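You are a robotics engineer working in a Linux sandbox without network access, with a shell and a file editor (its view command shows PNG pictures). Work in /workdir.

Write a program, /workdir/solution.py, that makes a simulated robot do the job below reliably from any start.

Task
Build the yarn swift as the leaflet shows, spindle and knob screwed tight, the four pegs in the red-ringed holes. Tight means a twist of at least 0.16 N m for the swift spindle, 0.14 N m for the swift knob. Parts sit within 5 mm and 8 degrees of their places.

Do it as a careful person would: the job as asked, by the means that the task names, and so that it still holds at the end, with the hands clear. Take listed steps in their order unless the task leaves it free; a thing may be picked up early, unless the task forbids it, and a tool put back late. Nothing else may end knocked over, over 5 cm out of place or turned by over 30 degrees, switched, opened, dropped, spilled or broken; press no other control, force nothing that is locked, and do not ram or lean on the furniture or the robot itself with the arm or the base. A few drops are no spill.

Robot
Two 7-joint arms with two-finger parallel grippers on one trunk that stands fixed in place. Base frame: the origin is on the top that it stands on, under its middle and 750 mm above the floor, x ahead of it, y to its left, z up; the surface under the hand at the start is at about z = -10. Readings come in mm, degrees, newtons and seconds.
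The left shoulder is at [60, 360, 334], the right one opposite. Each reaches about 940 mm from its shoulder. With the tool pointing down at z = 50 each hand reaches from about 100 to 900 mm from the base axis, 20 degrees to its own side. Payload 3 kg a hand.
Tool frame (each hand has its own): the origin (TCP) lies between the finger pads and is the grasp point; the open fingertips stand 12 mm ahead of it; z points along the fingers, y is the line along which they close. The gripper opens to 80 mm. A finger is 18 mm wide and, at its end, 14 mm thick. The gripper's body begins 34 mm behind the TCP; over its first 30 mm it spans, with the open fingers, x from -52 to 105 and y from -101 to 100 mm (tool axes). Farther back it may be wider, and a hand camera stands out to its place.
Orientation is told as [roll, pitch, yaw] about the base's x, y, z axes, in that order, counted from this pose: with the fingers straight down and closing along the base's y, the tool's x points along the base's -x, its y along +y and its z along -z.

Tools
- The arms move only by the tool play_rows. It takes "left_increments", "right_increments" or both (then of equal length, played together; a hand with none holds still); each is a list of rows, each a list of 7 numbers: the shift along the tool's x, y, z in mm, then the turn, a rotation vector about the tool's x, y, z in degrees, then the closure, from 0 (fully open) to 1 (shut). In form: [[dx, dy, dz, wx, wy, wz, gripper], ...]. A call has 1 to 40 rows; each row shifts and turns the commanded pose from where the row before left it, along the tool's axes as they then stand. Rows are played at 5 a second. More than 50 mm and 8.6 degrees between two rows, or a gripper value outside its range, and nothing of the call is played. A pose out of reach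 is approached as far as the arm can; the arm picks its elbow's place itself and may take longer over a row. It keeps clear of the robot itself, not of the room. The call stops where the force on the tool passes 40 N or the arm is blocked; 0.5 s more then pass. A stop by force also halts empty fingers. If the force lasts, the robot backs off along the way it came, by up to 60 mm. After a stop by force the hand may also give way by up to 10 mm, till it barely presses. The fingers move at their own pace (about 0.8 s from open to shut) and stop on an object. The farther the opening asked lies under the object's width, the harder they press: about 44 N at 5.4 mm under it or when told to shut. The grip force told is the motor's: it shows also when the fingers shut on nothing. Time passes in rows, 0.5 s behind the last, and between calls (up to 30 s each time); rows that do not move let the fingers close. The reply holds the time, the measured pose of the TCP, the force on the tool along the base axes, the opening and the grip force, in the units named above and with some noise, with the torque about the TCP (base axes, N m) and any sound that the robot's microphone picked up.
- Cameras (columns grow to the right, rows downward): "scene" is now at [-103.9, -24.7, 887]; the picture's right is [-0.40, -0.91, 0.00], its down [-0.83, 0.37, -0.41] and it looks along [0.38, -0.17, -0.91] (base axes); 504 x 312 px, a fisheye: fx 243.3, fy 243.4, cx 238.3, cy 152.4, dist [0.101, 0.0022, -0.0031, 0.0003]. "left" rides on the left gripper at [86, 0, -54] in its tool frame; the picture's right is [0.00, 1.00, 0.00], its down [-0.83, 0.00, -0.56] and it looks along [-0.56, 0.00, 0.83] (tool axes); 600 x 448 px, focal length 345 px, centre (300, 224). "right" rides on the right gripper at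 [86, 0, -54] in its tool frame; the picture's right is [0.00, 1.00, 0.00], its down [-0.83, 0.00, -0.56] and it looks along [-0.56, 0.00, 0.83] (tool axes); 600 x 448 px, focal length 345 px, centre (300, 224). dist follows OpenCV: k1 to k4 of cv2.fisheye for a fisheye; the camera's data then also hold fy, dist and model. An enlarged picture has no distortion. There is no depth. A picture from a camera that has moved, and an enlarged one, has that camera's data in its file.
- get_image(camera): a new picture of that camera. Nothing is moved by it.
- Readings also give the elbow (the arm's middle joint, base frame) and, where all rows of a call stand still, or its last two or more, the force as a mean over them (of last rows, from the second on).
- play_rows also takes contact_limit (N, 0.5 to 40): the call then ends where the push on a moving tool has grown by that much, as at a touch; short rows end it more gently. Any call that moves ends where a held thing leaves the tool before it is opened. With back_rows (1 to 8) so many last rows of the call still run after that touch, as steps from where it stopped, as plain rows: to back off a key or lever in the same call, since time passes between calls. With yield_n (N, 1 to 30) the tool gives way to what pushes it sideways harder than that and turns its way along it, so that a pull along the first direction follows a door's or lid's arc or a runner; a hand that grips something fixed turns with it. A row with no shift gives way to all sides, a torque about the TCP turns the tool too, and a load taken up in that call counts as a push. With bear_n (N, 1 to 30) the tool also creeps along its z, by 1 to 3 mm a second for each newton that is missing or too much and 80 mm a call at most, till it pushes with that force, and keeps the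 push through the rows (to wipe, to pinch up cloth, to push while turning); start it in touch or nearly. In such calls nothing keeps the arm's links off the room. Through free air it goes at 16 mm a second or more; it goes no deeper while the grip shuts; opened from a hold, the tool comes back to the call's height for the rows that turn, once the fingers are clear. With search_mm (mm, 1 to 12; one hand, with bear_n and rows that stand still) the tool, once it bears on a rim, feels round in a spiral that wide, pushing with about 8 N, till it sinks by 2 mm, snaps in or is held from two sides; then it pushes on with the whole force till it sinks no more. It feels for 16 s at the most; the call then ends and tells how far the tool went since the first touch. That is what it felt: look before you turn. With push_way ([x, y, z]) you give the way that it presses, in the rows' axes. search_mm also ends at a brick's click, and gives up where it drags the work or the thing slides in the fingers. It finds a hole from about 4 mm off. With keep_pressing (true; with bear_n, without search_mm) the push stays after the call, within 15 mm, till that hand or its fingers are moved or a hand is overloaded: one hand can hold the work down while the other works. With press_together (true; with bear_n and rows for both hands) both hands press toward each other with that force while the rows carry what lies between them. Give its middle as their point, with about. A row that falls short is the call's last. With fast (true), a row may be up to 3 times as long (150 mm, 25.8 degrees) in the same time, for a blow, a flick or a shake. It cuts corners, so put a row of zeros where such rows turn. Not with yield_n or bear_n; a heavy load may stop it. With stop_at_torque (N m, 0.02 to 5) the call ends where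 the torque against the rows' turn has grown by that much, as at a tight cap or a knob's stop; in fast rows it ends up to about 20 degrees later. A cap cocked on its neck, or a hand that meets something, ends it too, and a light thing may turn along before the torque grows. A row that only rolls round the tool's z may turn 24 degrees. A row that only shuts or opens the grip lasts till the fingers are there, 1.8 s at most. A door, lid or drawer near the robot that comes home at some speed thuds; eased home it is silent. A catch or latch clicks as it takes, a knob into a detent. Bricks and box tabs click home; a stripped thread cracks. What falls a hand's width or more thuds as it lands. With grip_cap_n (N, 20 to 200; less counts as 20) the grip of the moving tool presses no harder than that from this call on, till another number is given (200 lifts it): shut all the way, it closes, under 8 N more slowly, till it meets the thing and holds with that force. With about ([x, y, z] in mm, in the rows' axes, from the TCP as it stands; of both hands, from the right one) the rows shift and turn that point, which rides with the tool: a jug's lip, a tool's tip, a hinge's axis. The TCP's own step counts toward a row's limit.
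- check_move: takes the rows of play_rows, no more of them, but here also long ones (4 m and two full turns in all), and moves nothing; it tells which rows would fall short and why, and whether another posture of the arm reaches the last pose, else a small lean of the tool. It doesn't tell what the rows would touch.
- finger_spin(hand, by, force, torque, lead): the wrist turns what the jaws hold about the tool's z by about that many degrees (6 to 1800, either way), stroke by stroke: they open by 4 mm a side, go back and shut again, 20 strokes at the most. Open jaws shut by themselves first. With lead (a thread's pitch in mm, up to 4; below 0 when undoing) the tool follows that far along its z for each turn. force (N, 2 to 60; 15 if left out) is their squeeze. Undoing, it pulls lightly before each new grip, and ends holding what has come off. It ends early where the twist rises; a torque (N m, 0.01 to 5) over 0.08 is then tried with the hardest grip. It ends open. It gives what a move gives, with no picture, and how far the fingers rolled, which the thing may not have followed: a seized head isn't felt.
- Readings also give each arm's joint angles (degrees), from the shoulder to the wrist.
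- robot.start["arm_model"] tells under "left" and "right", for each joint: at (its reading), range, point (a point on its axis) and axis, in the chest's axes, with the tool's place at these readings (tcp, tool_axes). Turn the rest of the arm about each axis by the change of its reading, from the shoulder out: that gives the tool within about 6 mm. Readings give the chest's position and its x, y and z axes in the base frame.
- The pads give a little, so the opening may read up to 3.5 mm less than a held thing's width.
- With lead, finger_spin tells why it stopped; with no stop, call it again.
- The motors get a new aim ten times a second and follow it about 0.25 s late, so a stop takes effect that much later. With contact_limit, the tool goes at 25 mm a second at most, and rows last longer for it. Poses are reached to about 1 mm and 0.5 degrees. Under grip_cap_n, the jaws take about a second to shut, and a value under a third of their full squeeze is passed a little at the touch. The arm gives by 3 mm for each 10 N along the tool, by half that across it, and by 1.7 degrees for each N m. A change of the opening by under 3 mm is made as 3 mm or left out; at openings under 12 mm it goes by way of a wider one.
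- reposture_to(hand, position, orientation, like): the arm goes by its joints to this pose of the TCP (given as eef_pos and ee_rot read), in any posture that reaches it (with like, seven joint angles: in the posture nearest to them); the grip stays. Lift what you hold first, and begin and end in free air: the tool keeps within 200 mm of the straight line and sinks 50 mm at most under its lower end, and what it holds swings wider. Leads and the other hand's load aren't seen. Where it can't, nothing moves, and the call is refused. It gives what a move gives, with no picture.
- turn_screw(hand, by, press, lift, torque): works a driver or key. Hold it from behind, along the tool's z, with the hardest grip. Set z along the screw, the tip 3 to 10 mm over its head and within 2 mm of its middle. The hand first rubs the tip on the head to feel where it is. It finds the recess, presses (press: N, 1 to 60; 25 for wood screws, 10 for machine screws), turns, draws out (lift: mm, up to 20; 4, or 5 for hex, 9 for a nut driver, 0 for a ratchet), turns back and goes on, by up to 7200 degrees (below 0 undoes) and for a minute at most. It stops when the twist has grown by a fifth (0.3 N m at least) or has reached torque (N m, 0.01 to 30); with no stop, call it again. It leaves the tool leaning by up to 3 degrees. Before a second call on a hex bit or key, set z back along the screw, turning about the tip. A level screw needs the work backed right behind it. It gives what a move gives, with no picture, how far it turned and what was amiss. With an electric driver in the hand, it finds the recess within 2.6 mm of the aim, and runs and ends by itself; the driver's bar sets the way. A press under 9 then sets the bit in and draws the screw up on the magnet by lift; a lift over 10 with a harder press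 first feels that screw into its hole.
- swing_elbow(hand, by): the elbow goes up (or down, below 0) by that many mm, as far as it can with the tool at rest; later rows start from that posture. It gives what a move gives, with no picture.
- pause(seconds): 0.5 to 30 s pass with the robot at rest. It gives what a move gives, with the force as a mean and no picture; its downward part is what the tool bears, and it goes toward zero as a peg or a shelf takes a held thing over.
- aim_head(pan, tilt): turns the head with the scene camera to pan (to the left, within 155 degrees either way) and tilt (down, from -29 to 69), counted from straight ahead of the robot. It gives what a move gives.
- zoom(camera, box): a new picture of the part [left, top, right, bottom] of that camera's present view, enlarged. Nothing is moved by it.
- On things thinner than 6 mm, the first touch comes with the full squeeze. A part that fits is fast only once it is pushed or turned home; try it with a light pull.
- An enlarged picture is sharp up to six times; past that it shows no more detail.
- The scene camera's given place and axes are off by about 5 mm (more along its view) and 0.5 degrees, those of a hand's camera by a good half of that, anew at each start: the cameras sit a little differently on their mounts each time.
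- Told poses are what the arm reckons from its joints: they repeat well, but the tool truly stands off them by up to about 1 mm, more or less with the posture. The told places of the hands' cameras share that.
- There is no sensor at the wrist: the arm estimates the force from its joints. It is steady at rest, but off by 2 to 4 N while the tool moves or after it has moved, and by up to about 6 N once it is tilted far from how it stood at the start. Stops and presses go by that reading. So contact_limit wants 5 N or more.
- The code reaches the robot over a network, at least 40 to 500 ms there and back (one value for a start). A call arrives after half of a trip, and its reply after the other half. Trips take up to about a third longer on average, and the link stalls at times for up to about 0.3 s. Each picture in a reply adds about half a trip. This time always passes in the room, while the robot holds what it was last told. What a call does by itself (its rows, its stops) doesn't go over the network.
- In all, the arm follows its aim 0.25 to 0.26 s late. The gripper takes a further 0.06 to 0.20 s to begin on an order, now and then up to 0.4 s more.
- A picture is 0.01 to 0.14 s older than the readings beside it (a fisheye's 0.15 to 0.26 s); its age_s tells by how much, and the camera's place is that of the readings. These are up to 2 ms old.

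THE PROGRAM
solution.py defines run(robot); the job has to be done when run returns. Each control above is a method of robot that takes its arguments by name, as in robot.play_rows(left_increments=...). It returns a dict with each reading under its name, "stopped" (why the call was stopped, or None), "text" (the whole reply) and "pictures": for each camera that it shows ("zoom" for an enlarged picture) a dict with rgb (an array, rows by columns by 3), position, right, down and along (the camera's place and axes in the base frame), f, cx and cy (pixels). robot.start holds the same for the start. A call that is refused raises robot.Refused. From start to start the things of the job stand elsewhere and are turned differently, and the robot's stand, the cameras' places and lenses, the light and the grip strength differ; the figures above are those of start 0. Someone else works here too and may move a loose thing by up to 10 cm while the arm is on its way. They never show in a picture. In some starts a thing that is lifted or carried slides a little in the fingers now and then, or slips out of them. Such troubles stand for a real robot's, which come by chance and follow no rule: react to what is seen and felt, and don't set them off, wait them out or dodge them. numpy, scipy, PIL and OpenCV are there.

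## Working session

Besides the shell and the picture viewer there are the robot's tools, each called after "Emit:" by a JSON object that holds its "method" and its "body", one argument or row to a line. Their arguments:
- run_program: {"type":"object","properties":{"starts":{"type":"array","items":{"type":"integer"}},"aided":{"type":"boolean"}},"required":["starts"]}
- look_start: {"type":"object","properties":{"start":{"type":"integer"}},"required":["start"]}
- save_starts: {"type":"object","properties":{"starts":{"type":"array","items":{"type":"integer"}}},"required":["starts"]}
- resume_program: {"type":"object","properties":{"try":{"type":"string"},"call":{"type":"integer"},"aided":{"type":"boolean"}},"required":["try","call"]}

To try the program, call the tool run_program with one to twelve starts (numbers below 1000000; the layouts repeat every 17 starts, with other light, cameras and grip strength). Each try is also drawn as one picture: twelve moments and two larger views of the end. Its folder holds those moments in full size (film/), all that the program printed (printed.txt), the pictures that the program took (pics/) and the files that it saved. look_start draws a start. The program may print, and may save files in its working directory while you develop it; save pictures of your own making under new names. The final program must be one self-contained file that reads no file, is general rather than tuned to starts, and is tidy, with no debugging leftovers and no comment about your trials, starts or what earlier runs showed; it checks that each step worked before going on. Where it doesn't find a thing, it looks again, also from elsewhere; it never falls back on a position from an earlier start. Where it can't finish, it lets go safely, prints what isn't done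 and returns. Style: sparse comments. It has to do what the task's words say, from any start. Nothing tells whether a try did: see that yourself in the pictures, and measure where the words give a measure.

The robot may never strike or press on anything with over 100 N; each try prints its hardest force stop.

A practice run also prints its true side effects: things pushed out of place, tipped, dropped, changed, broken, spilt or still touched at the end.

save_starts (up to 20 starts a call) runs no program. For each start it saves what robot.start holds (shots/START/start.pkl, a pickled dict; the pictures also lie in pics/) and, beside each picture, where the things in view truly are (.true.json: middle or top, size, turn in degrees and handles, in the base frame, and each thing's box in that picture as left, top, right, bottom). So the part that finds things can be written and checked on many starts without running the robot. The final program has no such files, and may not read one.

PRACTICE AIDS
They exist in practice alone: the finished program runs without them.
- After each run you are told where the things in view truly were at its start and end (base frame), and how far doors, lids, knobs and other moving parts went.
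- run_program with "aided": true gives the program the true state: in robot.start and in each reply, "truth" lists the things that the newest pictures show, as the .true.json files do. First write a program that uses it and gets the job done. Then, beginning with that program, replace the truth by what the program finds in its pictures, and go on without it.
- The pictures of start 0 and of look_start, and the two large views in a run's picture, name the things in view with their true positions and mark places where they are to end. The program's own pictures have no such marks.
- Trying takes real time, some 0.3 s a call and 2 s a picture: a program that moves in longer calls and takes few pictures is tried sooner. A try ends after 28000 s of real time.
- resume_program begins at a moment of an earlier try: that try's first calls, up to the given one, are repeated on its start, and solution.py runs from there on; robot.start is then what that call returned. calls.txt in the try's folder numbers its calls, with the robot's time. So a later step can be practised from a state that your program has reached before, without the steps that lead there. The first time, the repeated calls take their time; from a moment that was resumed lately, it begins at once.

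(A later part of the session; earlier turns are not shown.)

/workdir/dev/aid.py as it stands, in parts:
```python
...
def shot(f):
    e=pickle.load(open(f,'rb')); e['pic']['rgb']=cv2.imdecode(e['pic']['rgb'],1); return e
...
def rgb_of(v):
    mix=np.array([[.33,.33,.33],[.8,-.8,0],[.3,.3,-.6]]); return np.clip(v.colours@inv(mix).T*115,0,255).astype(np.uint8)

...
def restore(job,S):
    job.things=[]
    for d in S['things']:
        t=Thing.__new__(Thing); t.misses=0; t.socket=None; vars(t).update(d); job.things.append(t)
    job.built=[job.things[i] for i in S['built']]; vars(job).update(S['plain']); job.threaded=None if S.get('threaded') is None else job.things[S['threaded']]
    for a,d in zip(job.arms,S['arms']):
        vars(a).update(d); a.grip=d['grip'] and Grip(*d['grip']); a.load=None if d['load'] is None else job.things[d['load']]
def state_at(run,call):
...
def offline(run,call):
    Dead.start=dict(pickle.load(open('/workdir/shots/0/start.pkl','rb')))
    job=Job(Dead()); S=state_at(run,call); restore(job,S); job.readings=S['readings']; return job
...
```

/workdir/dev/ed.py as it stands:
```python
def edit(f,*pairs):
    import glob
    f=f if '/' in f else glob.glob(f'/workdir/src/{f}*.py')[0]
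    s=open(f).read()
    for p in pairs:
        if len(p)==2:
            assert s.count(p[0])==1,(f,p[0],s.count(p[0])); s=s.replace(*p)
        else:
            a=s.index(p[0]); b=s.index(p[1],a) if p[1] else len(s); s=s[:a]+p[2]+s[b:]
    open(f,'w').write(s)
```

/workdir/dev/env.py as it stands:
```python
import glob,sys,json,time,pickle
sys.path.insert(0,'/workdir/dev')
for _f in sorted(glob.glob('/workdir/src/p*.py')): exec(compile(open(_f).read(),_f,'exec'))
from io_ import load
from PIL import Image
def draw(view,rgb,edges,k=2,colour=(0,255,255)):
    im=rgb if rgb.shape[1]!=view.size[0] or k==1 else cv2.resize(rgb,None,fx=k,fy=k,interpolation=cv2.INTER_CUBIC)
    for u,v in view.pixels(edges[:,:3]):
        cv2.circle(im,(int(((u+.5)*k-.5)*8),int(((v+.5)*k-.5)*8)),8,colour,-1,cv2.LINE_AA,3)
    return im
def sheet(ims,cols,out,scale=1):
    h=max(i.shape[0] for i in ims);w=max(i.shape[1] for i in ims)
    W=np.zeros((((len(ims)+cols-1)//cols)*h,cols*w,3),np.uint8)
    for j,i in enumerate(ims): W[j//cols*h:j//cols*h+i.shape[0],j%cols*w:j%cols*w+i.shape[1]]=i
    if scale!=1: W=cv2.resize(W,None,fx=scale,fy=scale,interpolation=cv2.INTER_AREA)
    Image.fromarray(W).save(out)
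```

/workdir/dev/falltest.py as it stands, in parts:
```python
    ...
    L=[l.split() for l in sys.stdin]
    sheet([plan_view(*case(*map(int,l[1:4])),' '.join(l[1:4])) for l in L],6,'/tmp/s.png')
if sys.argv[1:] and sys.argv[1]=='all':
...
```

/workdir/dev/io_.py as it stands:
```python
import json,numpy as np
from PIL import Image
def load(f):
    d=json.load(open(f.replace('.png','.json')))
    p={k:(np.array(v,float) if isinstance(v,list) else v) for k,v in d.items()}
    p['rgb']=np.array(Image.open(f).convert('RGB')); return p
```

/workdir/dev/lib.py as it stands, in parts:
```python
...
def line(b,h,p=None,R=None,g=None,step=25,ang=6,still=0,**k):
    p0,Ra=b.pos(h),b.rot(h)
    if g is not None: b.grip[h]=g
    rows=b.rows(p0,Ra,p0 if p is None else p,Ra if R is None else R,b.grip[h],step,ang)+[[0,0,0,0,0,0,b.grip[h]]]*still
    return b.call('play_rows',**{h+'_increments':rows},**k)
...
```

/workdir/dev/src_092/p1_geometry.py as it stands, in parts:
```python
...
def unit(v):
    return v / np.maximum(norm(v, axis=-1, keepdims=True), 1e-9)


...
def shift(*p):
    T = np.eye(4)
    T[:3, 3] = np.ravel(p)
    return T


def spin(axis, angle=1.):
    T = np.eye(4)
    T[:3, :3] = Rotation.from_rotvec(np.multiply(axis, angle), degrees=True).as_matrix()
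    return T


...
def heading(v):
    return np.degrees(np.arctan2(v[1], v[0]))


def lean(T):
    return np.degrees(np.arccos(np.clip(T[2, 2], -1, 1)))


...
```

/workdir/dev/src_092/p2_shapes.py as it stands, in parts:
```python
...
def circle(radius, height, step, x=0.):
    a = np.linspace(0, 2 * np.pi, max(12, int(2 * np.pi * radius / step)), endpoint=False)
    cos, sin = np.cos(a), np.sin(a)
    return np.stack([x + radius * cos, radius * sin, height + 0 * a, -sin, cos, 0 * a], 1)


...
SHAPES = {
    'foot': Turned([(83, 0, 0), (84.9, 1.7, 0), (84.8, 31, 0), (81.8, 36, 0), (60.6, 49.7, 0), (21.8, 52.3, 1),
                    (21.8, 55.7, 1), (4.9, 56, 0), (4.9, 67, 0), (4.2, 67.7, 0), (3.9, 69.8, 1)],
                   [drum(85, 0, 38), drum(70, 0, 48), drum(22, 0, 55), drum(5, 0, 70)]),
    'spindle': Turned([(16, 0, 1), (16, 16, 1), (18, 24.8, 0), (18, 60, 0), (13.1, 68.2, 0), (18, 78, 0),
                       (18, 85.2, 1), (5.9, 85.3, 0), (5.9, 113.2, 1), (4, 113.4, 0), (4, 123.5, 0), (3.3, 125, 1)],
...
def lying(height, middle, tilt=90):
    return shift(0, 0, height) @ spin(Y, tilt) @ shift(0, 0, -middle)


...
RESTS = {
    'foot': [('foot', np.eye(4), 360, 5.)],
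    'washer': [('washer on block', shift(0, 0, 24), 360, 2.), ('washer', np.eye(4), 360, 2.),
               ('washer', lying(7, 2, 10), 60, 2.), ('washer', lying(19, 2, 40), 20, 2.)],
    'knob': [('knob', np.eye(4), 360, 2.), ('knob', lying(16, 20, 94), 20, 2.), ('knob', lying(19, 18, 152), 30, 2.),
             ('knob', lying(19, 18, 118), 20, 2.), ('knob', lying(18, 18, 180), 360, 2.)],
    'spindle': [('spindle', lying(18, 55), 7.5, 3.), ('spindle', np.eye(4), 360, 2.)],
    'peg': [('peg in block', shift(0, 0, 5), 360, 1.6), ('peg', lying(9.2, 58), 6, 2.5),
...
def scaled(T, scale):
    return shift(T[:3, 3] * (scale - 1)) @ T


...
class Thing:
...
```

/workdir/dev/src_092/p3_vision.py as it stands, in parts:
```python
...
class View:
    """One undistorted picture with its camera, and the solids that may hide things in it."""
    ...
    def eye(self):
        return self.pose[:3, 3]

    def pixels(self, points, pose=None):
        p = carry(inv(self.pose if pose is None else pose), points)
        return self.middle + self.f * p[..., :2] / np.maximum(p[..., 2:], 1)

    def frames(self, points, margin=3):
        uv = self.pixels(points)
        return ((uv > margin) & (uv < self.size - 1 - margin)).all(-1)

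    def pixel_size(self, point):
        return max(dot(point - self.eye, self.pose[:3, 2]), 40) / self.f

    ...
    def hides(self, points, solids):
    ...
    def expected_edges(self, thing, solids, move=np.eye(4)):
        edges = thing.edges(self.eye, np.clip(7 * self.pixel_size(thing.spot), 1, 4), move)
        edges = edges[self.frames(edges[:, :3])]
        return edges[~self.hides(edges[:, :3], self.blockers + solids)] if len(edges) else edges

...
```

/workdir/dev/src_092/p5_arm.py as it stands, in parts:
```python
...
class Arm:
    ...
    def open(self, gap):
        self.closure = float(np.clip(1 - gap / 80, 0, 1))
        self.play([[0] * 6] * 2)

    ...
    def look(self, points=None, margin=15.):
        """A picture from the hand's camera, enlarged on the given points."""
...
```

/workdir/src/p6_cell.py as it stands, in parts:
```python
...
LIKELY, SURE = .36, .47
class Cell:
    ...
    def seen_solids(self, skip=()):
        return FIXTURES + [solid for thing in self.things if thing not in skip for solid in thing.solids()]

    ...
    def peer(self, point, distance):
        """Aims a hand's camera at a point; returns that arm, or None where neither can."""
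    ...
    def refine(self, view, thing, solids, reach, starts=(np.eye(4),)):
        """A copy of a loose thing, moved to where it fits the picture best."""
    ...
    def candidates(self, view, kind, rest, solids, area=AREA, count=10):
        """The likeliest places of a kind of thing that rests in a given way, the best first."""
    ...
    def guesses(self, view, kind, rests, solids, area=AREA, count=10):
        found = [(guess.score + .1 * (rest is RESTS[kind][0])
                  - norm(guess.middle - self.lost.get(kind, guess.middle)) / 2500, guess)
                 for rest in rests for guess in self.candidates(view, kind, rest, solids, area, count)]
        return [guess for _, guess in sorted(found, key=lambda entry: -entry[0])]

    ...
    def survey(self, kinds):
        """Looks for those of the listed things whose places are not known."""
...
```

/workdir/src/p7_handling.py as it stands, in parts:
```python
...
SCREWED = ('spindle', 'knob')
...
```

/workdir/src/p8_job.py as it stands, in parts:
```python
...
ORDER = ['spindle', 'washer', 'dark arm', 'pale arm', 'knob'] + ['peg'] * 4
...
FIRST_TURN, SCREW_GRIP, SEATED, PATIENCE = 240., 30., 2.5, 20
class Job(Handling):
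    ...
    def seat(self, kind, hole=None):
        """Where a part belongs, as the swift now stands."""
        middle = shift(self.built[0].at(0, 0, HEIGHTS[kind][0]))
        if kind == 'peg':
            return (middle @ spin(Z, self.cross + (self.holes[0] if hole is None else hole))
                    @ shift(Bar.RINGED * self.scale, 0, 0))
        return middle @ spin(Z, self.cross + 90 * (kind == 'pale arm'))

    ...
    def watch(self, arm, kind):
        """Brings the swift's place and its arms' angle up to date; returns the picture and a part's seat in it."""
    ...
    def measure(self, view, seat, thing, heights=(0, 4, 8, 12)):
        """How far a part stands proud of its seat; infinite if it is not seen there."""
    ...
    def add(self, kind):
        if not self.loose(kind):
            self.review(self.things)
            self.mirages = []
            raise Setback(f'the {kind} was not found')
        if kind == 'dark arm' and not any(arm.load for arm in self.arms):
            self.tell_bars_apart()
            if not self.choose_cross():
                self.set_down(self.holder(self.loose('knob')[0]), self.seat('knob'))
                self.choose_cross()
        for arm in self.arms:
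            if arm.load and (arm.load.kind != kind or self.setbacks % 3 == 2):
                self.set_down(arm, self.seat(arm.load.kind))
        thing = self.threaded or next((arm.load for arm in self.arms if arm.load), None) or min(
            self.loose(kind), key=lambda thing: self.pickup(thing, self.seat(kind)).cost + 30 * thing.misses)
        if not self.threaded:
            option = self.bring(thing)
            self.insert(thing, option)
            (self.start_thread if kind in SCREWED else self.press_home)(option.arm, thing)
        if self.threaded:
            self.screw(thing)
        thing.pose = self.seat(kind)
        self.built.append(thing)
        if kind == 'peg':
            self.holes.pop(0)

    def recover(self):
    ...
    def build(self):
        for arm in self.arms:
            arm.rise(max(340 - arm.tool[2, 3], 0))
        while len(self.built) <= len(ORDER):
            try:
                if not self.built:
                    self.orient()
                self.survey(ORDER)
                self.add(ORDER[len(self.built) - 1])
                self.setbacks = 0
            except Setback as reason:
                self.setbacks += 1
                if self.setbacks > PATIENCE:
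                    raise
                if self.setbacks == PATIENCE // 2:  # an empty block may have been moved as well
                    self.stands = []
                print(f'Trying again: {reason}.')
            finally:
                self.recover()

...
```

```bash
cd /workdir && cat dev/lost.py | head -40; sed -n 140,237p src/p3_vision.py; for r in 1020 1024; do awk '$1>432' runs/095_start$r/log.txt | grep "track\|take" | cut -c1-90 | head -40; done
```

```text
exec(open('/workdir/dev/env.py').read()); exec(open('/workdir/dev/aid.py').read())
np.set_printoptions(precision=0,suppress=True,linewidth=200)
for run,call,kind,P in (('044_start163',565,'peg',(228,-46,13)),('044_start164',305,'washer',(347,77,4)),('044_start166',511,'peg',(344,-213,67)),('044_start167',476,'peg',(184,-248,21)),('044_start169',482,'peg',(320,-269,65)),('044_start155',596,'peg',(101,-165,16))):
    j=offline(run,call); e=shot(f'/workdir/runs/{run}/d/{call:04d}.pkl'); j.call=lambda *a,**k:{'pictures':{'zoom':e['pic']}}
    a=[a for a in j.arms if a.name==e['args']['camera']][0]; v=a.look(); t=time.time()
    G=j.guesses(v,kind,RESTS[kind],j.seen_solids())
    print(run,'%.0fs'%(time.time()-t),*['%s %.2f %s %.0f |'%(g.form,g.score,g.middle-P,lean(g.pose)) for g in G[:4]])
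        (aside, clear, noise, share), J = terms.T[:4], terms[:, 4:]
        miss = aside / 2
        for _ in range(5):
            weight = share * clear / (noise ** 2 + miss ** 2)
            step = np.linalg.solve((J.T * weight) @ J + np.diag(spread[free] ** -2),
                                   (J.T * weight) @ aside - x[free] / spread[free] ** 2)
            miss = aside - J @ step
        x[free] += step
    return x, float((clear * np.exp(-(miss / noise / 1.6) ** 2)).sum() / (len(miss) + 6))


def fit(view, things, spread, reach, pivot, solids=(), starts=(np.eye(4),)):
    """The move that lays the things on their picture, and its score.

    spread is the doubt in their shift and turn about `pivot`, after one of the starting moves; solids may hide them.
    """
    def attempt(start):
        def observe(x):
            move = start @ nudge(pivot, x)
            edges = np.vstack([view.expected_edges(thing, [*solids] + place_solids(
                move, [solid for other in things if other is not thing for solid in other.solids()]), move)
                for thing in things])
            yield view, edges, lambda y: view.pixels(carry(start @ nudge(pivot, y) @ inv(move), edges[:, :3]))

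        x, score = solve(observe, spread, reach)
        return start @ nudge(pivot, x), score

    return max(map(attempt, starts), key=lambda result: result[1])


def search(view, thing, turns, spots, slack, count, axis=Z):
    """The most promising moves of a thing, from the origin to one of the spots and by one of the turns."""
    best, which = np.full(len(spots), -1.), np.zeros(len(spots))
    tiles = np.unique(np.floor(spots[:, :2] / (.2 * view.eye[2] + 15 * slack)), axis=0, return_inverse=True)[1].ravel()
    for members in (np.flatnonzero(tiles == i) for i in np.unique(tiles)):
        middle = spots[members].mean(0)
        moves = np.float32((spots[members] - middle) @ view.pose[:3, :3])
        field = view.field(slack / view.pixel_size(middle + thing.spot))
        for turn in turns:
            edges = thing.edges(view.eye, 2.5 * slack, shift(middle) @ spin(axis, turn))
            edges = edges[::max(1, len(edges) // 50)]
            if not len(edges):
                continue
            p = np.float32(carry(inv(view.pose), edges[:, :3]))
            zoom = np.float32(view.f) / np.maximum(p[:, 2] + moves[:, 2:], 1)
            u, v = ((p[:, i] + moves[:, i:i + 1]) * zoom + np.float32(view.middle[i]) for i in (0, 1))
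            nu, nv = view.normals(edges).T
            wanted = np.float32(np.stack([nu * nu - nv * nv, 2 * nu * nv], 1))
            wanted -= .85 * wanted.mean(0)  # so that mere parallel lines count for little
            score = (cv2.remap(field, u, v, cv2.INTER_LINEAR).reshape(len(members), -1) @ wanted.ravel()
                     / norm(wanted, axis=1).sum())
            better = score > best[members]
            best[members[better]], which[members[better]] = score[better], turn
    return peaks(best, which, spots, 5 * slack, count, axis)


def peaks(scores, turns, spots, apart, count, axis=Z):
    found = []
    while len(found) < count and len(scores) and scores.max() > .03:
        i = scores.argmax()
        found.append(shift(spots[i]) @ spin(axis, turns[i]))
        scores[norm(spots - spots[i], axis=1) < apart] = -1
    return found


def search_plan(view, marking, rectangles, height, pitch, turns, count):
    """The poses in which weighted rectangles best match what `marking` marks in a plan of the table."""
    grid, matches = np.mgrid[-500:1300:pitch, -1300:1300:pitch, :1][..., 0].T + height * Z, []
    plan = np.float32(marking(view.sample(view.pixels(grid), pitch / 2.5), grid))
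    for turn in turns:
        kernel = np.zeros((201, 201), np.float32)
        for x, y, weight in rectangles:
            corners = carry(spin(Z, turn), [(x, y, 0), (-x, y, 0), (-x, -y, 0), (x, -y, 0)])
            cv2.polylines(kernel, [np.int32(corners[:, :2] / pitch + 100.5)], True, weight)
        kernel /= kernel[kernel > 0].sum()
        matches.append(cv2.filter2D(plan, -1, kernel, borderType=cv2.BORDER_CONSTANT).ravel())
    return peaks(np.max(matches, 0), turns[np.argmax(matches, 0)], grid.reshape(-1, 3), 80, count)


def find_top(view):
    """The pose of the table's top, told by the reddish band that runs round it."""
    def bands(plan, _):
        return np.minimum(
            5 * cv2.morphologyEx(plan[..., 1] / (plan[..., 0] + .3), cv2.MORPH_TOPHAT, np.ones((6, 6))), 1)
    rims = [(*(TOP[:2] - inset), weight)
            for inset, weight in ((4, .6), (14, 1), (24, 1), (34, .6), (74, -2), (-36, -1))]
    for top in search_plan(view, bands, rims, 0, 10, np.arange(-66, 67, 1.5), 1):
        return top
    raise Setback('the table was not found')


def find_streaks(view, height, scale, free):
    """The poses in which something of an arm's size stands out from the free part of the table."""
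    def streaks(plan, grid):
        plan = np.uint8(np.clip(100 * plan + [0, 100, 100], 0, 255))
        return np.minimum(norm(np.float32(plan) - cv2.medianBlur(plan, 25), axis=-1) / 25, 1) * free(grid)
    rectangles = [(185 * scale, 2, 1), (185 * scale, 8, 1), (210 * scale, 45, -1)]
    return search_plan(view, streaks, rectangles, height, 6, np.arange(0, 180, 3), 3)
 453  track r knob False 0.51>0.51 [ 403.3 -159.     7.8] [0. 0. 0.]
 462  track l knob False 0.53>0.53 [ 191.7 -329.4    7.8] [0. 0. 0.]
 488  track l knob False 0.47>0.47 [ 370.3 -351.9    7.8] [0. 0. 0.]
 505  track r knob False 0.51>0.51 [ 446.9 -400.7    7.8] [0. 0. 0.]
 519  track l knob False 0.46>0.46 [770.4 150.4   7.8] [0. 0. 0.]
 523  track l knob False 0.46>0.46 [741.5 236.1   7.8] [0. 0. 0.]
 537  track r knob False 0.44>0.44 [313.7 249.   10.8] [0. 0. 0.]
 542  track r knob False 0.42>0.42 [454.5 262.   10.8] [0. 0. 0.]
 547  track r peg in block True 0.64>0.71 [ 243.4 -408.    66.1] [0.1 0.4 0.1]
 550  track r peg in block True 0.64>0.65 [ 277.5 -252.6   65.8] [-0.1 -0.1 -0. ]
 553  track r peg in block True 0.66>0.65 [ 265.8 -304.3   66. ] [-0.5 -0.3  0.1]
 556  track r peg in block True 0.68>0.69 [ 254.6 -356.4   65.9] [-0.2  0.1  0.1]
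 565  track r knob False 0.48>0.48 [ 403.6 -158.9    7.8] [0. 0. 0.]
 574  track l knob True 0.50>0.76 [ 216.9 -185.7    7.8] [150.9  18.4   0. ]
 582 take knob left cost 190 tilt 0 grip 12 skew 0 [  0.   0. 170.] [ 73.  15.   1. 123.  
 588  track l knob False 0.76>0.76 [ 216.9 -185.7    7.8] [0. 0. 0.]
 596  track l knob True 0.49>0.48 [ 118.2 -228.6   10.8] [-141.  -121.6    3. ]
 596 SETBACK the knob cannot be taken
 618  track r knob False 0.55>0.55 [ 442.2 -213.7   10.8] [0. 0. 0.]
 624  track r knob False 0.43>0.43 [470.  -21.    9.8] [0. 0. 0.]
 633  track r knob False 0.50>0.50 [753.9  69.1   7.8] [0. 0. 0.]
 638  track r knob False 0.44>0.44 [633.8 192.4   7.8] [0. 0. 0.]
 648  track r knob False 0.38>0.38 [ 401.2 -155.5    9.8] [0. 0. 0.]
 657  track l knob True 0.38>0.47 [ 116.7 -228.8   10.8] [ 90.  -25.3   3. ]
 657 SETBACK the knob cannot be taken
 680  track r knob False 0.55>0.55 [ 442.2 -213.7   10.8] [0. 0. 0.]
 686  track r knob False 0.44>0.44 [470.  -21.    9.8] [0. 0. 0.]
 694  track r knob False 0.49>0.49 [751.6  67.8   7.8] [0. 0. 0.]
 700  track r knob False 0.43>0.43 [632.9 191.9   7.8] [0. 0. 0.]
 713  track l knob True 0.56>0.49 [  87.7 -229.1   10.8] [ 61.9 -25.5   3. ]
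 447  track r knob False 0.49>0.49 [166.4 -47.2  12.3] [0. 0. 0.]
 454  track r knob False 0.50>0.50 [ 300.3 -484.1   15.4] [0. 0. 0.]
 472  track r knob False 0.54>0.54 [279.4 236.5  15.4] [0. 0. 0.]
 483  track l knob False 0.49>0.49 [757.  283.6  12.3] [0. 0. 0.]
 487  track l knob False 0.49>0.49 [742.9 527.6  12.3] [0. 0. 0.]
 502  track r knob False 0.42>0.42 [ 69.9 273.9  14.3] [0. 0. 0.]
 512  track l knob False 0.37>0.37 [162.7 489.3  15.4] [0. 0. 0.]
 527  track l knob False 0.43>0.43 [311.1  86.1  14.3] [0. 0. 0.]
 532  track l knob False 0.48>0.48 [193.3  48.1  12.3] [0. 0. 0.]
 541  track l knob True 0.38>0.58 [ 87.7 877.5  15.4] [-228.2    4.9    3.1]
 541 take knob left cost 143 tilt 51 grip 10 skew 0 [  0.   0. 170.] [-89.  37.   1.  88. 
 549  track l knob True 0.58>0.51 [-18.2 840.7  15.4] [-105.9  -36.9   -0. ]
 549 take knob left cost 150 tilt 50 grip 10 skew 0 [  0.   0. 170.] [-108.   14.   -5.  1
 555  track l knob False 0.51>0.51 [-18.2 840.7  15.4] [0. 0. 0.]
 562  track l knob False 0.49>0.49 [ 11.7 874.7  15.4] [0. 0. 0.]
 566  track l knob False 0.50>0.50 [102.4 872.4  12.3] [0. 0. 0.]
 585  track r knob False 0.52>0.52 [279.4 236.   15.4] [0. 0. 0.]
 596  track l knob False 0.51>0.51 [742.1 527.   12.3] [0. 0. 0.]
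 600  track l knob False 0.49>0.49 [756.5 283.3  12.3] [0. 0. 0.]
 615  track r knob False 0.37>0.37 [166.9 481.3  15.4] [0. 0. 0.]
 622  track r knob False 0.39>0.39 [ 69.7 274.5  14.3] [0. 0. 0.]
 633  track r knob False 0.43>0.43 [172.6  61.5  15.4] [0. 0. 0.]
 645  track l knob True 0.39>0.58 [ 88.1 877.6  15.4] [-228.3    5.2    3.1]
 645 take knob left cost 143 tilt 51 grip 10 skew 0 [  0.   0. 170.] [-89.  37.   1.  88. 
 652  track l knob True 0.58>0.51 [-18.2 841.2  15.4] [-106.3  -36.4   -0. ]
 652 take knob left cost 158 tilt 49 grip 10 skew 0 [-19.9 100.  127.5] [-108.   33.   -4.
 658  track l knob False 0.51>0.51 [-18.2 841.2  15.4] [0. 0. 0.]
 668  track l knob False 0.50>0.50 [ -0.9 874.4  15.4] [0. 0. 0.]
 672  track l knob False 0.50>0.50 [ 98.7 886.7  12.3] [0. 0. 0.]
 691  track r knob False 0.54>0.54 [279.4 237.2  15.4] [0. 0. 0.]
 702  track l knob False 0.50>0.50 [742.4 522.3  12.3] [0. 0. 0.]
 706  track l knob False 0.49>0.49 [757.5 280.1  12.3] [0. 0. 0.]
 716  track l knob False 0.42>0.42 [194.8 437.5  14.3] [0. 0. 0.]
 721  track l knob False 0.37>0.37 [162.3 488.9  15.4] [0. 0. 0.]
 736  track l knob False 0.50>0.50 [310.8  86.7  14.3] [0. 0. 0.]
 742  track l knob False 0.49>0.49 [197.6  53.2  12.3] [0. 0. 0.]
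 751  track l knob True 0.40>0.57 [ 89.2 877.5  15.4] [-226.5    4.4    3.1]
 751 take knob left cost 143 tilt 51 grip 10 skew 0 [  0.   0. 170.] [-88.  37.   1.  88. 
 759  track l knob True 0.57>0.52 [-18.2 841.7  15.4] [-107.4  -35.8    0. ]
 759 take knob left cost 166 tilt 49 grip 10 skew 0 [-26.5 133.4  57.3] [-108.   46.   -4.
```

```bash
cd /workdir && cat > dev/where.py <<'EOF'
"""python dev/where.py RUN first last x y z : crops round a point in each saved picture that frames it"""
exec(open('/workdir/dev/env.py').read()); exec(open('/workdir/dev/aid.py').read())
ims=[]
for spec in sys.argv[1:]:
    run,a,b,*p=spec.split(','); p=np.array(p,float)
    for f in sorted(glob.glob(f'/workdir/runs/*{run}/d/*.pkl')):
        c=int(f[-8:-4])
        if int(a)<=c<=int(b):
            e=shot(f)
            if e['name']!='zoom': continue
            v=View(e['pic'])
            if v.frames(p[None])[0]:
                u=v.pixels(p); k=v.pixel_size(p)*200/130
                im=cv2.warpAffine(e['pic']['rgb'],np.array([[k,0,100-k*u[0]],[0,k,100-k*u[1]]]),(200,200),flags=cv2.INTER_CUBIC)
                cv2.putText(im,'%d %s'%(c,e['args']['camera'][0]),(2,14),0,.5,(255,255,0),1); ims.append(im)
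sheet(ims,8,'/tmp/s.png')
EOF
python -B dev/where.py 1020,442,556,404,-159,7 1024,435,660,308,98,11
```

```text
(no output)
```

View /tmp/s.png

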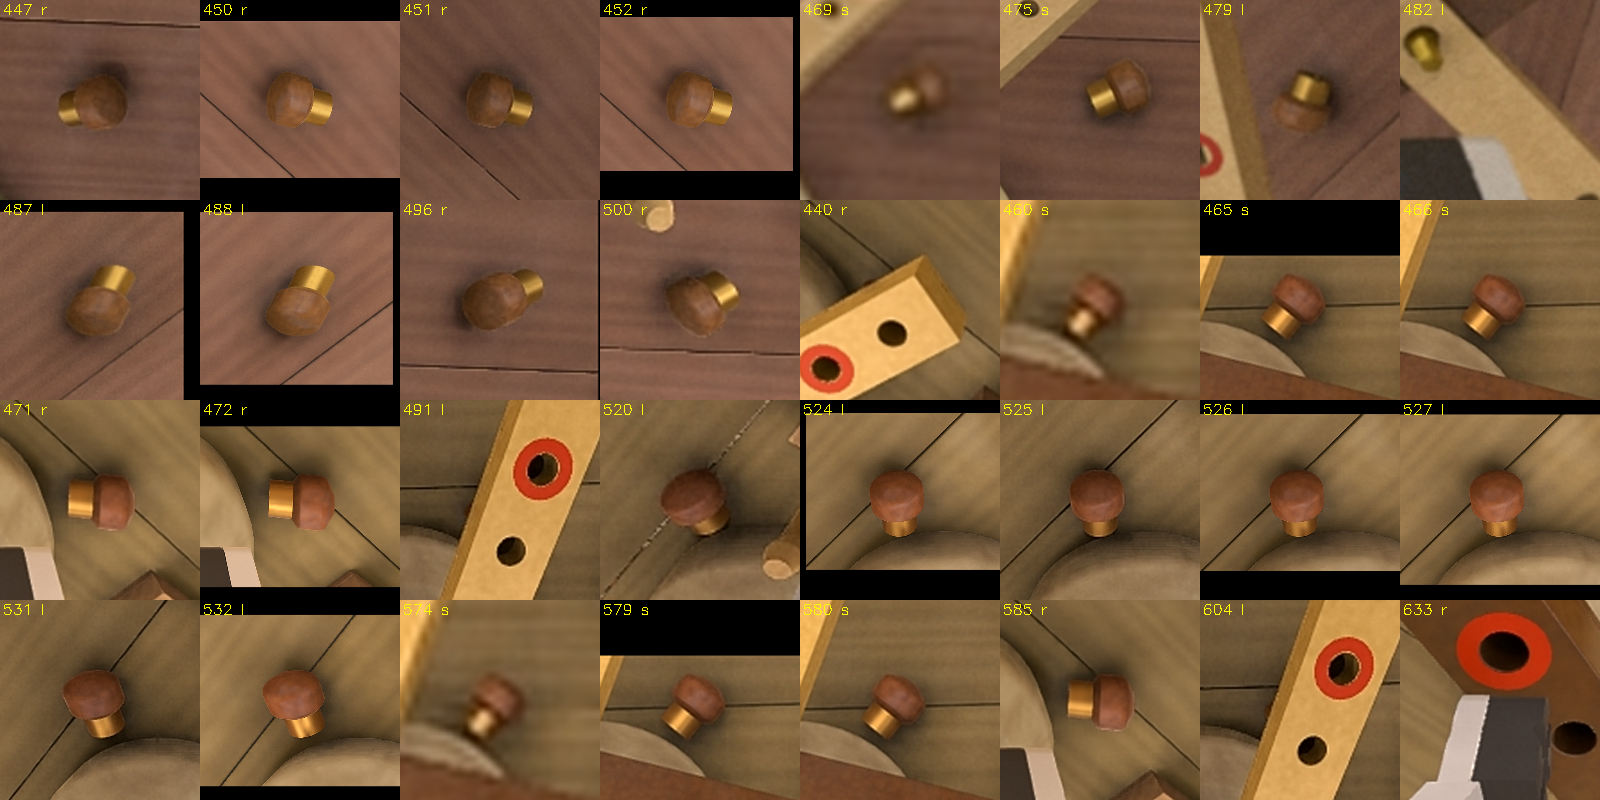

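```bash
cd /workdir && cat > /tmp/k.py <<'EOF'
exec(open('/workdir/dev/env.py').read()); exec(open('/workdir/dev/aid.py').read())
np.set_printoptions(precision=1,suppress=True,linewidth=200)
import collections
seen={}
for d in sorted(glob.glob('/workdir/runs/*/d')):
    for f in sorted(glob.glob(d+'/*.pkl')):
        e=pickle.load(open(f,'rb'))
        for t in e.get('truth') or []:
            if 'knob' in t['name'] and t['tilt']>20 and t['centre'][2]<40:
                seen.setdefault((d.split('/')[-2],tuple(t['centre']),t['tilt'],t['yaw'],tuple(t['foot_top_z']),tuple(t['size'])),[]).append(int(f[-8:-4]))
for k,v in seen.items(): print(k,len(v),v[:3],v[-1])
pickle.dump(seen,open('/tmp/knobs.pkl','wb'))
EOF
python -B /tmp/k.py; awk '$1>446 && $1<454' runs/095_start1020/log.txt; awk '$1>520 && $1<533' runs/095_start1024/log.txt; df -h /workdir | tail -1; nproc
```

```text
('044_start163', (263.0, -46.0, 8.0), 95, -23.0, (-12.0, 27.0), (32.0, 32.0, 36.0)) 4 [388, 391, 396] 398
('044_start163', (334.0, -67.0, 8.0), 95, -18.0, (-12.0, 28.0), (32.0, 32.0, 36.0)) 2 [428, 430] 430
('047_start174', (77.0, -69.0, 12.0), 95, -60.0, (-10.0, 34.0), (35.0, 35.0, 39.0)) 54 [322, 324, 334] 472
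('047_start175', (255.0, 188.0, 11.0), 95, -124.0, (-9.0, 30.0), (33.0, 33.0, 37.0)) 4 [412, 415, 420] 422
('047_start175', (387.0, -54.0, 11.0), 95, 114.0, (-10.0, 32.0), (33.0, 33.0, 37.0)) 2 [449, 451] 451
('047_start175', (411.0, -56.0, 11.0), 95, 159.0, (-8.0, 29.0), (33.0, 33.0, 37.0)) 2 [480, 482] 482
('047_start179', (286.0, 151.0, 9.0), 151, 47.0, (-18.0, 35.0), (32.0, 32.0, 35.0)) 236 [430, 433, 434] 1022
('047_start183', (409.0, -87.0, 8.0), 95, -118.0, (-13.0, 29.0), (30.0, 30.0, 34.0)) 4 [475, 478, 487] 489
('047_start183', (195.0, -99.0, 8.0), 95, -25.0, (-10.0, 26.0), (30.0, 30.0, 34.0)) 2 [514, 516] 516
('047_start183', (579.0, 400.0, 8.0), 95, 63.0, (-10.0, 26.0), (30.0, 30.0, 34.0)) 8 [587, 589, 594] 606
('047_start183', (578.0, 400.0, 8.0), 95, 63.0, (-10.0, 26.0), (30.0, 30.0, 34.0)) 2 [676, 678] 678
('047_start183', (578.0, 400.0, 8.0), 95, 61.0, (-10.0, 26.0), (30.0, 30.0, 34.0)) 2 [701, 703] 703
('047_start183', (577.0, 400.0, 8.0), 95, 65.0, (-11.0, 27.0), (30.0, 30.0, 34.0)) 2 [726, 728] 728
('047_start183', (579.0, 401.0, 8.0), 95, 68.0, (-11.0, 27.0), (30.0, 30.0, 34.0)) 2 [751, 753] 753
('047_start183', (577.0, 397.0, 8.0), 95, 46.0, (-9.0, 25.0), (30.0, 30.0, 34.0)) 2 [776, 778] 778
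('047_start183', (579.0, 399.0, 8.0), 95, 59.0, (-10.0, 26.0), (30.0, 30.0, 34.0)) 2 [801, 803] 803
('047_start183', (577.0, 400.0, 8.0), 95, 47.0, (-10.0, 25.0), (30.0, 30.0, 34.0)) 8 [826, 828, 833] 845
('095_start1020', (404.0, -159.0, 7.0), 74, 16.0, (-18.0, 32.0), (34.0, 34.0, 38.0)) 118 [447, 450, 451] 713
('095_start1024', (308.0, 98.0, 11.0), 74, -139.0, (-16.0, 39.0), (35.0, 35.0, 39.0)) 369 [440, 444, 445] 1298
 450   close knob 0.51>0.20 [ 404.9 -157.6    7.9] moved 2.2 lean 93
 450   close knob 0.51>0.25 [ 403.5 -158.7    7.9] moved 0.4 lean 93
 452   close knob 0.38>0.21 [ 403.7 -167.9    9.7] moved 0.7 lean 0
 452   close knob 0.38>0.22 [ 403.3 -168.4    9.7] moved 0.1 lean 0
 453   close knob 0.51>0.43 [589.4  -8.5   7.7] moved 2.5 lean 91
 453   close knob 0.51>0.43 [589.2  -8.6   7.7] moved 2.3 lean 91
 453  track r knob False 0.51>0.51 [ 403.3 -159.     7.8] [0. 0. 0.]
 524   close knob 0.43>0.28 [315.1  91.4  14.2] moved 6.7 lean 0
 524   close knob 0.43>0.28 [315.1  91.4  14.2] moved 6.7 lean 0
 526   close knob 0.46>0.27 [314.7  91.9  13.9] moved 0.4 lean 0
 526   close knob 0.46>0.27 [314.7  91.9  13.9] moved 0.5 lean 0
 527   close knob 0.45>0.30 [308.7  97.5  12.2] moved 0.3 lean 94
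 527   close knob 0.45>0.30 [308.7  97.4  12.3] moved 0.3 lean 94
 527  track l knob False 0.43>0.43 [311.1  86.1  14.3] [0. 0. 0.]
 530   close knob 0.48>0.06 [195.7  51.1  12.3] moved 3.9 lean 94
 530   close knob 0.48>0.08 [194.4  46.6  12.3] moved 1.8 lean 94
 532   close knob 0.47>0.32 [307.6  97.9  12.5] moved 0.3 lean 93
 532   close knob 0.47>0.32 [307.6  97.9  12.5] moved 0.3 lean 93
 532  track l knob False 0.48>0.48 [193.3  48.1  12.3] [0. 0. 0.]
/dev/vda        252G   12G   71G  14% /
2
```

```bash
cd /workdir && python - <<'EOF'
exec(open('/workdir/dev/ed.py').read())
edit('p2',("""    'knob': [('knob', np.eye(4), 360, 2.), ('knob', lying(16, 20, 94), 20, 2.), ('knob', lying(19, 18, 152), 30, 2.),
             ('knob', lying(19, 18, 118), 20, 2.), ('knob', lying(18, 18, 180), 360, 2.)],
""","""    'knob': [('knob', lying(height, 18, tilt), step, 2.) for height, tilt, step in
             ((18, 0, 360), (15.7, 74, 20), (16.1, 94, 20), (19, 152, 30), (19, 118, 20), (18, 180, 360))],
"""))
edit('p8',("""        thing.pose = self.seat(kind)
        self.built.append(thing)
        if kind == 'peg':
            self.holes.pop(0)
""","""        self.count_as_fitted(thing)

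    def count_as_fitted(self, thing):
        thing.pose = self.seat(thing.kind)
        self.built.append(thing)
        if thing.kind == 'peg':
            self.holes.pop(0)

    def fell_home(self, kind):
        \"\"\"Looks on its seat for a part that was lost above it; tells whether it is fully seated there.\"\"\"
        thing = Thing(kind, kind, self.seat(kind), self.scale)
        arm = kind in self.lost and norm((self.lost[kind] - thing.middle)[:2]) < 60 and self.peer(thing.middle, 240)
        proud = self.measure(*self.watch(arm, kind), thing, range(0, 17, 4)) if arm else np.inf
        if thing.score < SURE:
            return False
        del self.lost[kind]
        self.things.append(thing)
        if kind in SCREWED:
            self.threaded = thing
        elif proud < SEATED:
            self.count_as_fitted(thing)
        return thing in self.built
"""),
("""                self.survey(ORDER)
                self.add(ORDER[len(self.built) - 1])
""","""                kind = ORDER[len(self.built) - 1]
                if not self.fell_home(kind):
                    self.survey(ORDER)
                    self.add(kind)
"""))
EOF
cat > /tmp/k2.py <<'EOF'
exec(open('/workdir/dev/env.py').read()); exec(open('/workdir/dev/aid.py').read())
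np.set_printoptions(precision=1,suppress=True,linewidth=200)
ims=[]
def view_at(run,call):
    j=offline(run,call); e=shot(f'/workdir/runs/{run}/d/{call:04d}.pkl'); j.call=lambda *a,**k:{'pictures':{'zoom':e['pic']}}
    return j,[a for a in j.arms if a.name==e['args']['camera']][0].look()
for run,wide,closes in (('095_start1020',447,(450,452,487,500)),('095_start1024',520,(524,527,532,472))):
    j,v=view_at(run,wide); G=j.guesses(v,'knob',RESTS['knob'],j.seen_solids())
    print(run,*['%.2f %s %.0f |'%(g.score,g.middle,lean(g.pose)) for g in G[:5]])
    for c in closes:
        j,v=view_at(run,c); t=j.refine(v,G[0],j.seen_solids(),7); print(c,'%.2f'%t.score,t.middle,lean(t.pose))
        ims.append(draw(v,rgb_of(v).copy(),v.expected_edges(t,[]),1))
sheet(ims,4,'/tmp/s.png',.7)
EOF
python -B /tmp/k2.py
```

```text
095_start1020 0.56 [ 191.7 -329.5    7.8] 93 | 0.51 [ 403.3 -159.     7.7] 94 | 0.36 [ 413.7 -167.9    9.8] 0 | 0.49 [ 201.3 -328.4    7.8] 94 | 0.51 [  62.6 -206.4    7.8] 94 |
450 0.00 [ 191.7 -329.5    7.8] 93.38793983169333
452 0.00 [ 191.7 -329.5    7.8] 93.38793983169333
487 0.10 [ 190.7 -329.8    7.8] 93.45771161703134
500 0.11 [ 192.6 -336.8    7.8] 93.39772498737933
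095_start1024 0.66 [307.1  96.5  11.8] 74 | 0.43 [311.1  86.1  14.3] 0 | 0.49 [307.5  96.   12.2] 94 | 0.48 [193.3  48.2  12.3] 94 | 0.41 [308.9  94.9  15.4] 118 |
524 0.78 [307.8  98.1  11.7] 74.49056424494646
527 0.78 [307.8  98.2  11.7] 74.45830743751146
532 0.78 [307.6  98.2  12. ] 73.68555537608718
472 0.75 [308.6  98.4  11.8] 73.94978874188847
```

View /tmp/s.png

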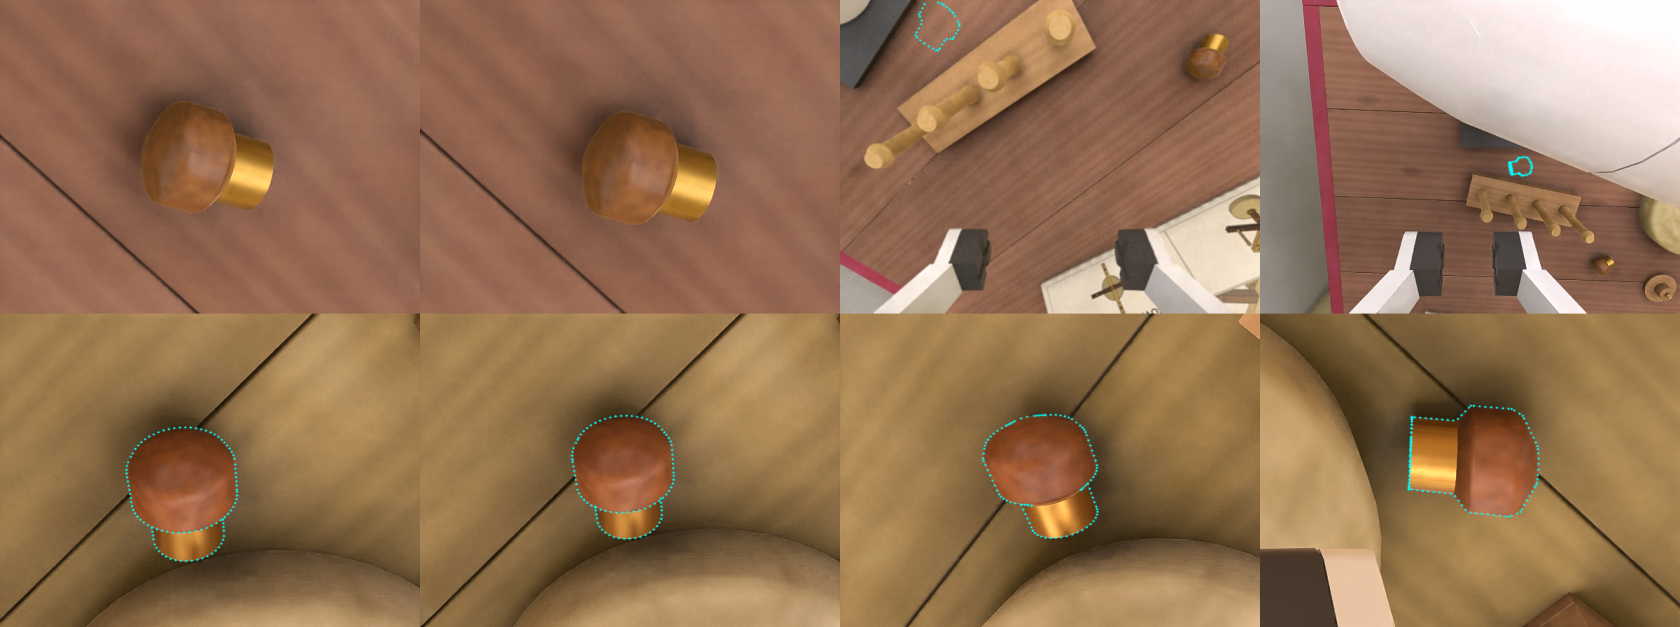

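```bash
cd /workdir && cat > dev/knobtest.py <<'EOF'
exec(open('/workdir/dev/env.py').read()); exec(open('/workdir/dev/aid.py').read())
np.set_printoptions(precision=0,suppress=True,linewidth=200)
if len(sys.argv)>1: exec(sys.argv[1])
def view_at(run,call):
    j=offline(run,call); e=shot(f'/workdir/runs/{run}/d/{call:04d}.pkl'); j.call=lambda *a,**k:{'pictures':{'zoom':e['pic']}}
    return j,[a for a in j.arms if a.name==e['args']['camera']][0].look()
seen=pickle.load(open('/tmp/knobs.pkl','rb')); ranks=[]
for (run,c,tilt,*_),calls in seen.items():
    eyes=[]; out=[]
    for call in calls:
        e=pickle.load(open(f'/workdir/runs/{run}/d/{call:04d}.pkl','rb')); p=e['pic']
        if e['args']['camera']=='scene' or p['f']>420 or any(norm(np.subtract(p['position'],q))<30 for q in eyes) or len(eyes)>7: continue
        j,v=view_at(run,call); j.things=[t for t in j.things if t.kind!='knob']; P=np.array([c])
        if not v.frames(P,15)[0] or v.hides(P+25*unit(v.eye-P),v.blockers+j.seen_solids())[0]: continue
        eyes.append(p['position']); j.lost['knob']=P[0]+[100,0,150]
        G=j.guesses(v,'knob',RESTS['knob'],j.seen_solids())
        good=[norm(g.middle-c)<10 and abs(lean(g.pose)-tilt)<8 for g in G]; far=[g.score for g in G if norm(g.middle-c)>25]
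        r=good.index(True) if any(good) else 99; ranks.append(r)
        out.append('%d:%s/%.2f'%(call,'%d(%.2f)'%(r,G[r].score) if r<99 else '-',max(far+[0])))
    if out: print(run,tilt,*out,flush=True)
ranks=np.array(ranks); print(len(ranks),'first',(ranks==0).sum(),'top2',(ranks<2).sum(),'any',(ranks<99).sum())
EOF
export OMP_NUM_THREADS=1 OPENBLAS_NUM_THREADS=1
(time python -B dev/knobtest.py > /tmp/a.txt 2>&1) & python -B dev/knobtest.py "SHAPES['knob'].line[2]=1" > /tmp/b.txt 2>&1; wait; cat /tmp/a.txt /tmp/b.txt
```

```text
Traceback (most recent call last):
  File "/workdir/dev/knobtest.py", line 13, in <module>
    j,v=view_at(run,call); j.things=[t for t in j.things if t.kind!='knob']; P=np.array([c])
        ~~~~~~~^^^^^^^^^^
  File "/workdir/dev/knobtest.py", line 5, in view_at
    j=offline(run,call); e=shot(f'/workdir/runs/{run}/d/{call:04d}.pkl'); j.call=lambda *a,**k:{'pictures':{'zoom':e['pic']}}
  File "<string>", line 82, in offline
  File "<string>", line 73, in restore
TypeError: Grip.__new__() missing 1 required positional argument: 'skew'
Traceback (most recent call last):
  File "/workdir/dev/knobtest.py", line 13, in <module>
    j,v=view_at(run,call); j.things=[t for t in j.things if t.kind!='knob']; P=np.array([c])
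        ~~~~~~~^^^^^^^^^^
  File "/workdir/dev/knobtest.py", line 5, in view_at
    j=offline(run,call); e=shot(f'/workdir/runs/{run}/d/{call:04d}.pkl'); j.call=lambda *a,**k:{'pictures':{'zoom':e['pic']}}
  File "<string>", line 82, in offline
  File "<string>", line 73, in restore
TypeError: Grip.__new__() missing 1 required positional argument: 'skew'
real	0m0.352s
user	0m0.242s
sys	0m0.032s
```

```bash
cd /workdir && cmp solution.py dev/solution_092.py; sed -i "s/Grip(\*d\['grip'\])/Grip(*(*d['grip'],0)[:5])/" dev/aid.py
export OMP_NUM_THREADS=1 OPENBLAS_NUM_THREADS=1
(time python -B dev/knobtest.py > /tmp/a.txt 2>&1) & python -B dev/knobtest.py "SHAPES['knob'].line[2]=1" > /tmp/b.txt 2>&1; wait; cat /tmp/a.txt /tmp/b.txt
```

```text
044_start163 95 388:-/0.51
047_start174 95 375:-/0.39 378:0(0.63)/0.00 409:4(0.36)/0.52
047_start175 95 412:1(0.59)/0.54
047_start179 151 430:0(0.71)/0.52 434:0(0.72)/0.52 444:1(0.47)/0.46 458:0(0.75)/0.56 474:4(0.47)/0.51 491:0(0.54)/0.47 503:1(0.54)/0.48 540:0(0.73)/0.48
047_start183 95 475:0(0.64)/0.42
047_start183 95 597:0(0.65)/0.00
047_start183 95 836:0(0.68)/0.00
095_start1020 74 447:-/0.56 451:0(0.68)/0.51 479:-/0.55 487:0(0.61)/0.41 496:-/0.00 500:0(0.51)/0.51 587:0(0.60)/0.48 591:-/0.49
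095_start1024 74 471:0(0.60)/0.00 520:0(0.66)/0.48 525:0(0.72)/0.45 531:0(0.78)/0.47 715:0(0.60)/0.47 906:-/0.53 968:0(0.74)/0.37 1027:-/0.54
32 first 19 top2 22 any 24
044_start163 95 388:-/0.44
047_start174 95 375:-/0.00 378:0(0.65)/0.00 409:-/0.40
047_start175 95 412:0(0.55)/0.48
047_start179 151 430:0(0.71)/0.46 434:0(0.73)/0.49 444:1(0.46)/0.55 458:0(0.74)/0.51 474:2(0.50)/0.38 491:0(0.54)/0.00 503:1(0.53)/0.42 540:1(0.71)/0.41
047_start183 95 475:0(0.61)/0.43
047_start183 95 597:-/0.00
047_start183 95 836:0(0.67)/0.00
095_start1020 74 447:-/0.46 451:0(0.68)/0.44 479:-/0.51 487:0(0.61)/0.38 496:0(0.68)/0.00 500:0(0.50)/0.45 587:0(0.58)/0.45 591:-/0.43
095_start1024 74 471:0(0.66)/0.00 520:0(0.66)/0.42 525:0(0.72)/0.45 531:0(0.76)/0.42 715:0(0.64)/0.47 906:-/0.45 968:0(0.74)/0.37 1027:-/0.47
32 first 19 top2 22 any 23
real	3m12.068s
user	3m9.551s
sys	0m0.839s
```

```bash
cd /workdir && cat > /tmp/k3.py <<'EOF'
exec(open('/workdir/dev/env.py').read()); exec(open('/workdir/dev/aid.py').read())
np.set_printoptions(precision=1,suppress=True,linewidth=200)
SHAPES['knob'].line[2]=1
def view_at(run,call):
    j=offline(run,call); e=shot(f'/workdir/runs/{run}/d/{call:04d}.pkl'); j.call=lambda *a,**k:{'pictures':{'zoom':e['pic']}}
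    return j,[a for a in j.arms if a.name==e['args']['camera']][0].look(),[t for t in e['truth'] if 'knob' in t['name']][0]
ims=[]; _s=search; M=[]
def search(*a,**k): r=_s(*a,**k); M[:]=r; return r
for run,call in (('044_start163',388),('047_start174',375),('047_start174',409),('047_start183',597),('095_start1020',447),('095_start1020',479),('095_start1020',591),('095_start1024',906),('095_start1024',1027)):
    j,v,t=view_at(run,call); j.things=[u for u in j.things if u.kind!='knob']; c=np.array(t['centre'])
    rest=min(RESTS['knob'],key=lambda r:abs(lean(r[1])-t['tilt']))
    T=[j.refine(v,Thing('knob','knob',shift(*c[:2],j.table)@spin(Z,a)@scaled(rest[1],j.scale),j.scale),j.seen_solids(),4) for a in range(0,360,20)]
    b=max(T,key=lambda t:t.score); j.candidates(v,'knob',rest,j.seen_solids())
    print(run,call,'best %.2f heading %.0f'%(b.score,heading(b.pose[:3,2])),[(i,(m[:2,3]-c[:2]),round(heading(m[:3,0]))) for i,m in enumerate(M) if norm(m[:2,3]-c[:2])<25])
    u=v.pixels(c); k=v.pixel_size(c)*3
    im=cv2.warpAffine(rgb_of(v),np.array([[k,0,150-k*u[0]],[0,k,150-k*u[1]]]),(300,300),flags=cv2.INTER_CUBIC)
    for q in (v.pixels(v.expected_edges(b,j.seen_solids())[:,:3])-u)*k+150: cv2.circle(im,(int(q[0]),int(q[1])),1,(0,255,255),-1)
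    ims.append(im)
sheet(ims,5,'/tmp/s.png')
EOF
python -B /tmp/k3.py
```

```text
044_start163 388 best 0.47 heading 25 []
047_start174 375 best 0.65 heading 28 []
047_start174 409 best 0.57 heading 28 [(3, array([14.2,  6.2]), 20), (5, array([ 6.4, -1.6]), 60)]
047_start183 597 best 0.65 heading 0 [(0, array([-1.6,  0. ]), 180), (2, array([11.4,  0. ]), 180)]
095_start1020 447 best 0.61 heading -67 []
095_start1020 479 best 0.41 heading -66 []
095_start1020 591 best 0.50 heading -79 []
095_start1024 906 best 0.59 heading -39 []
095_start1024 1027 best 0.45 heading -42 []
```

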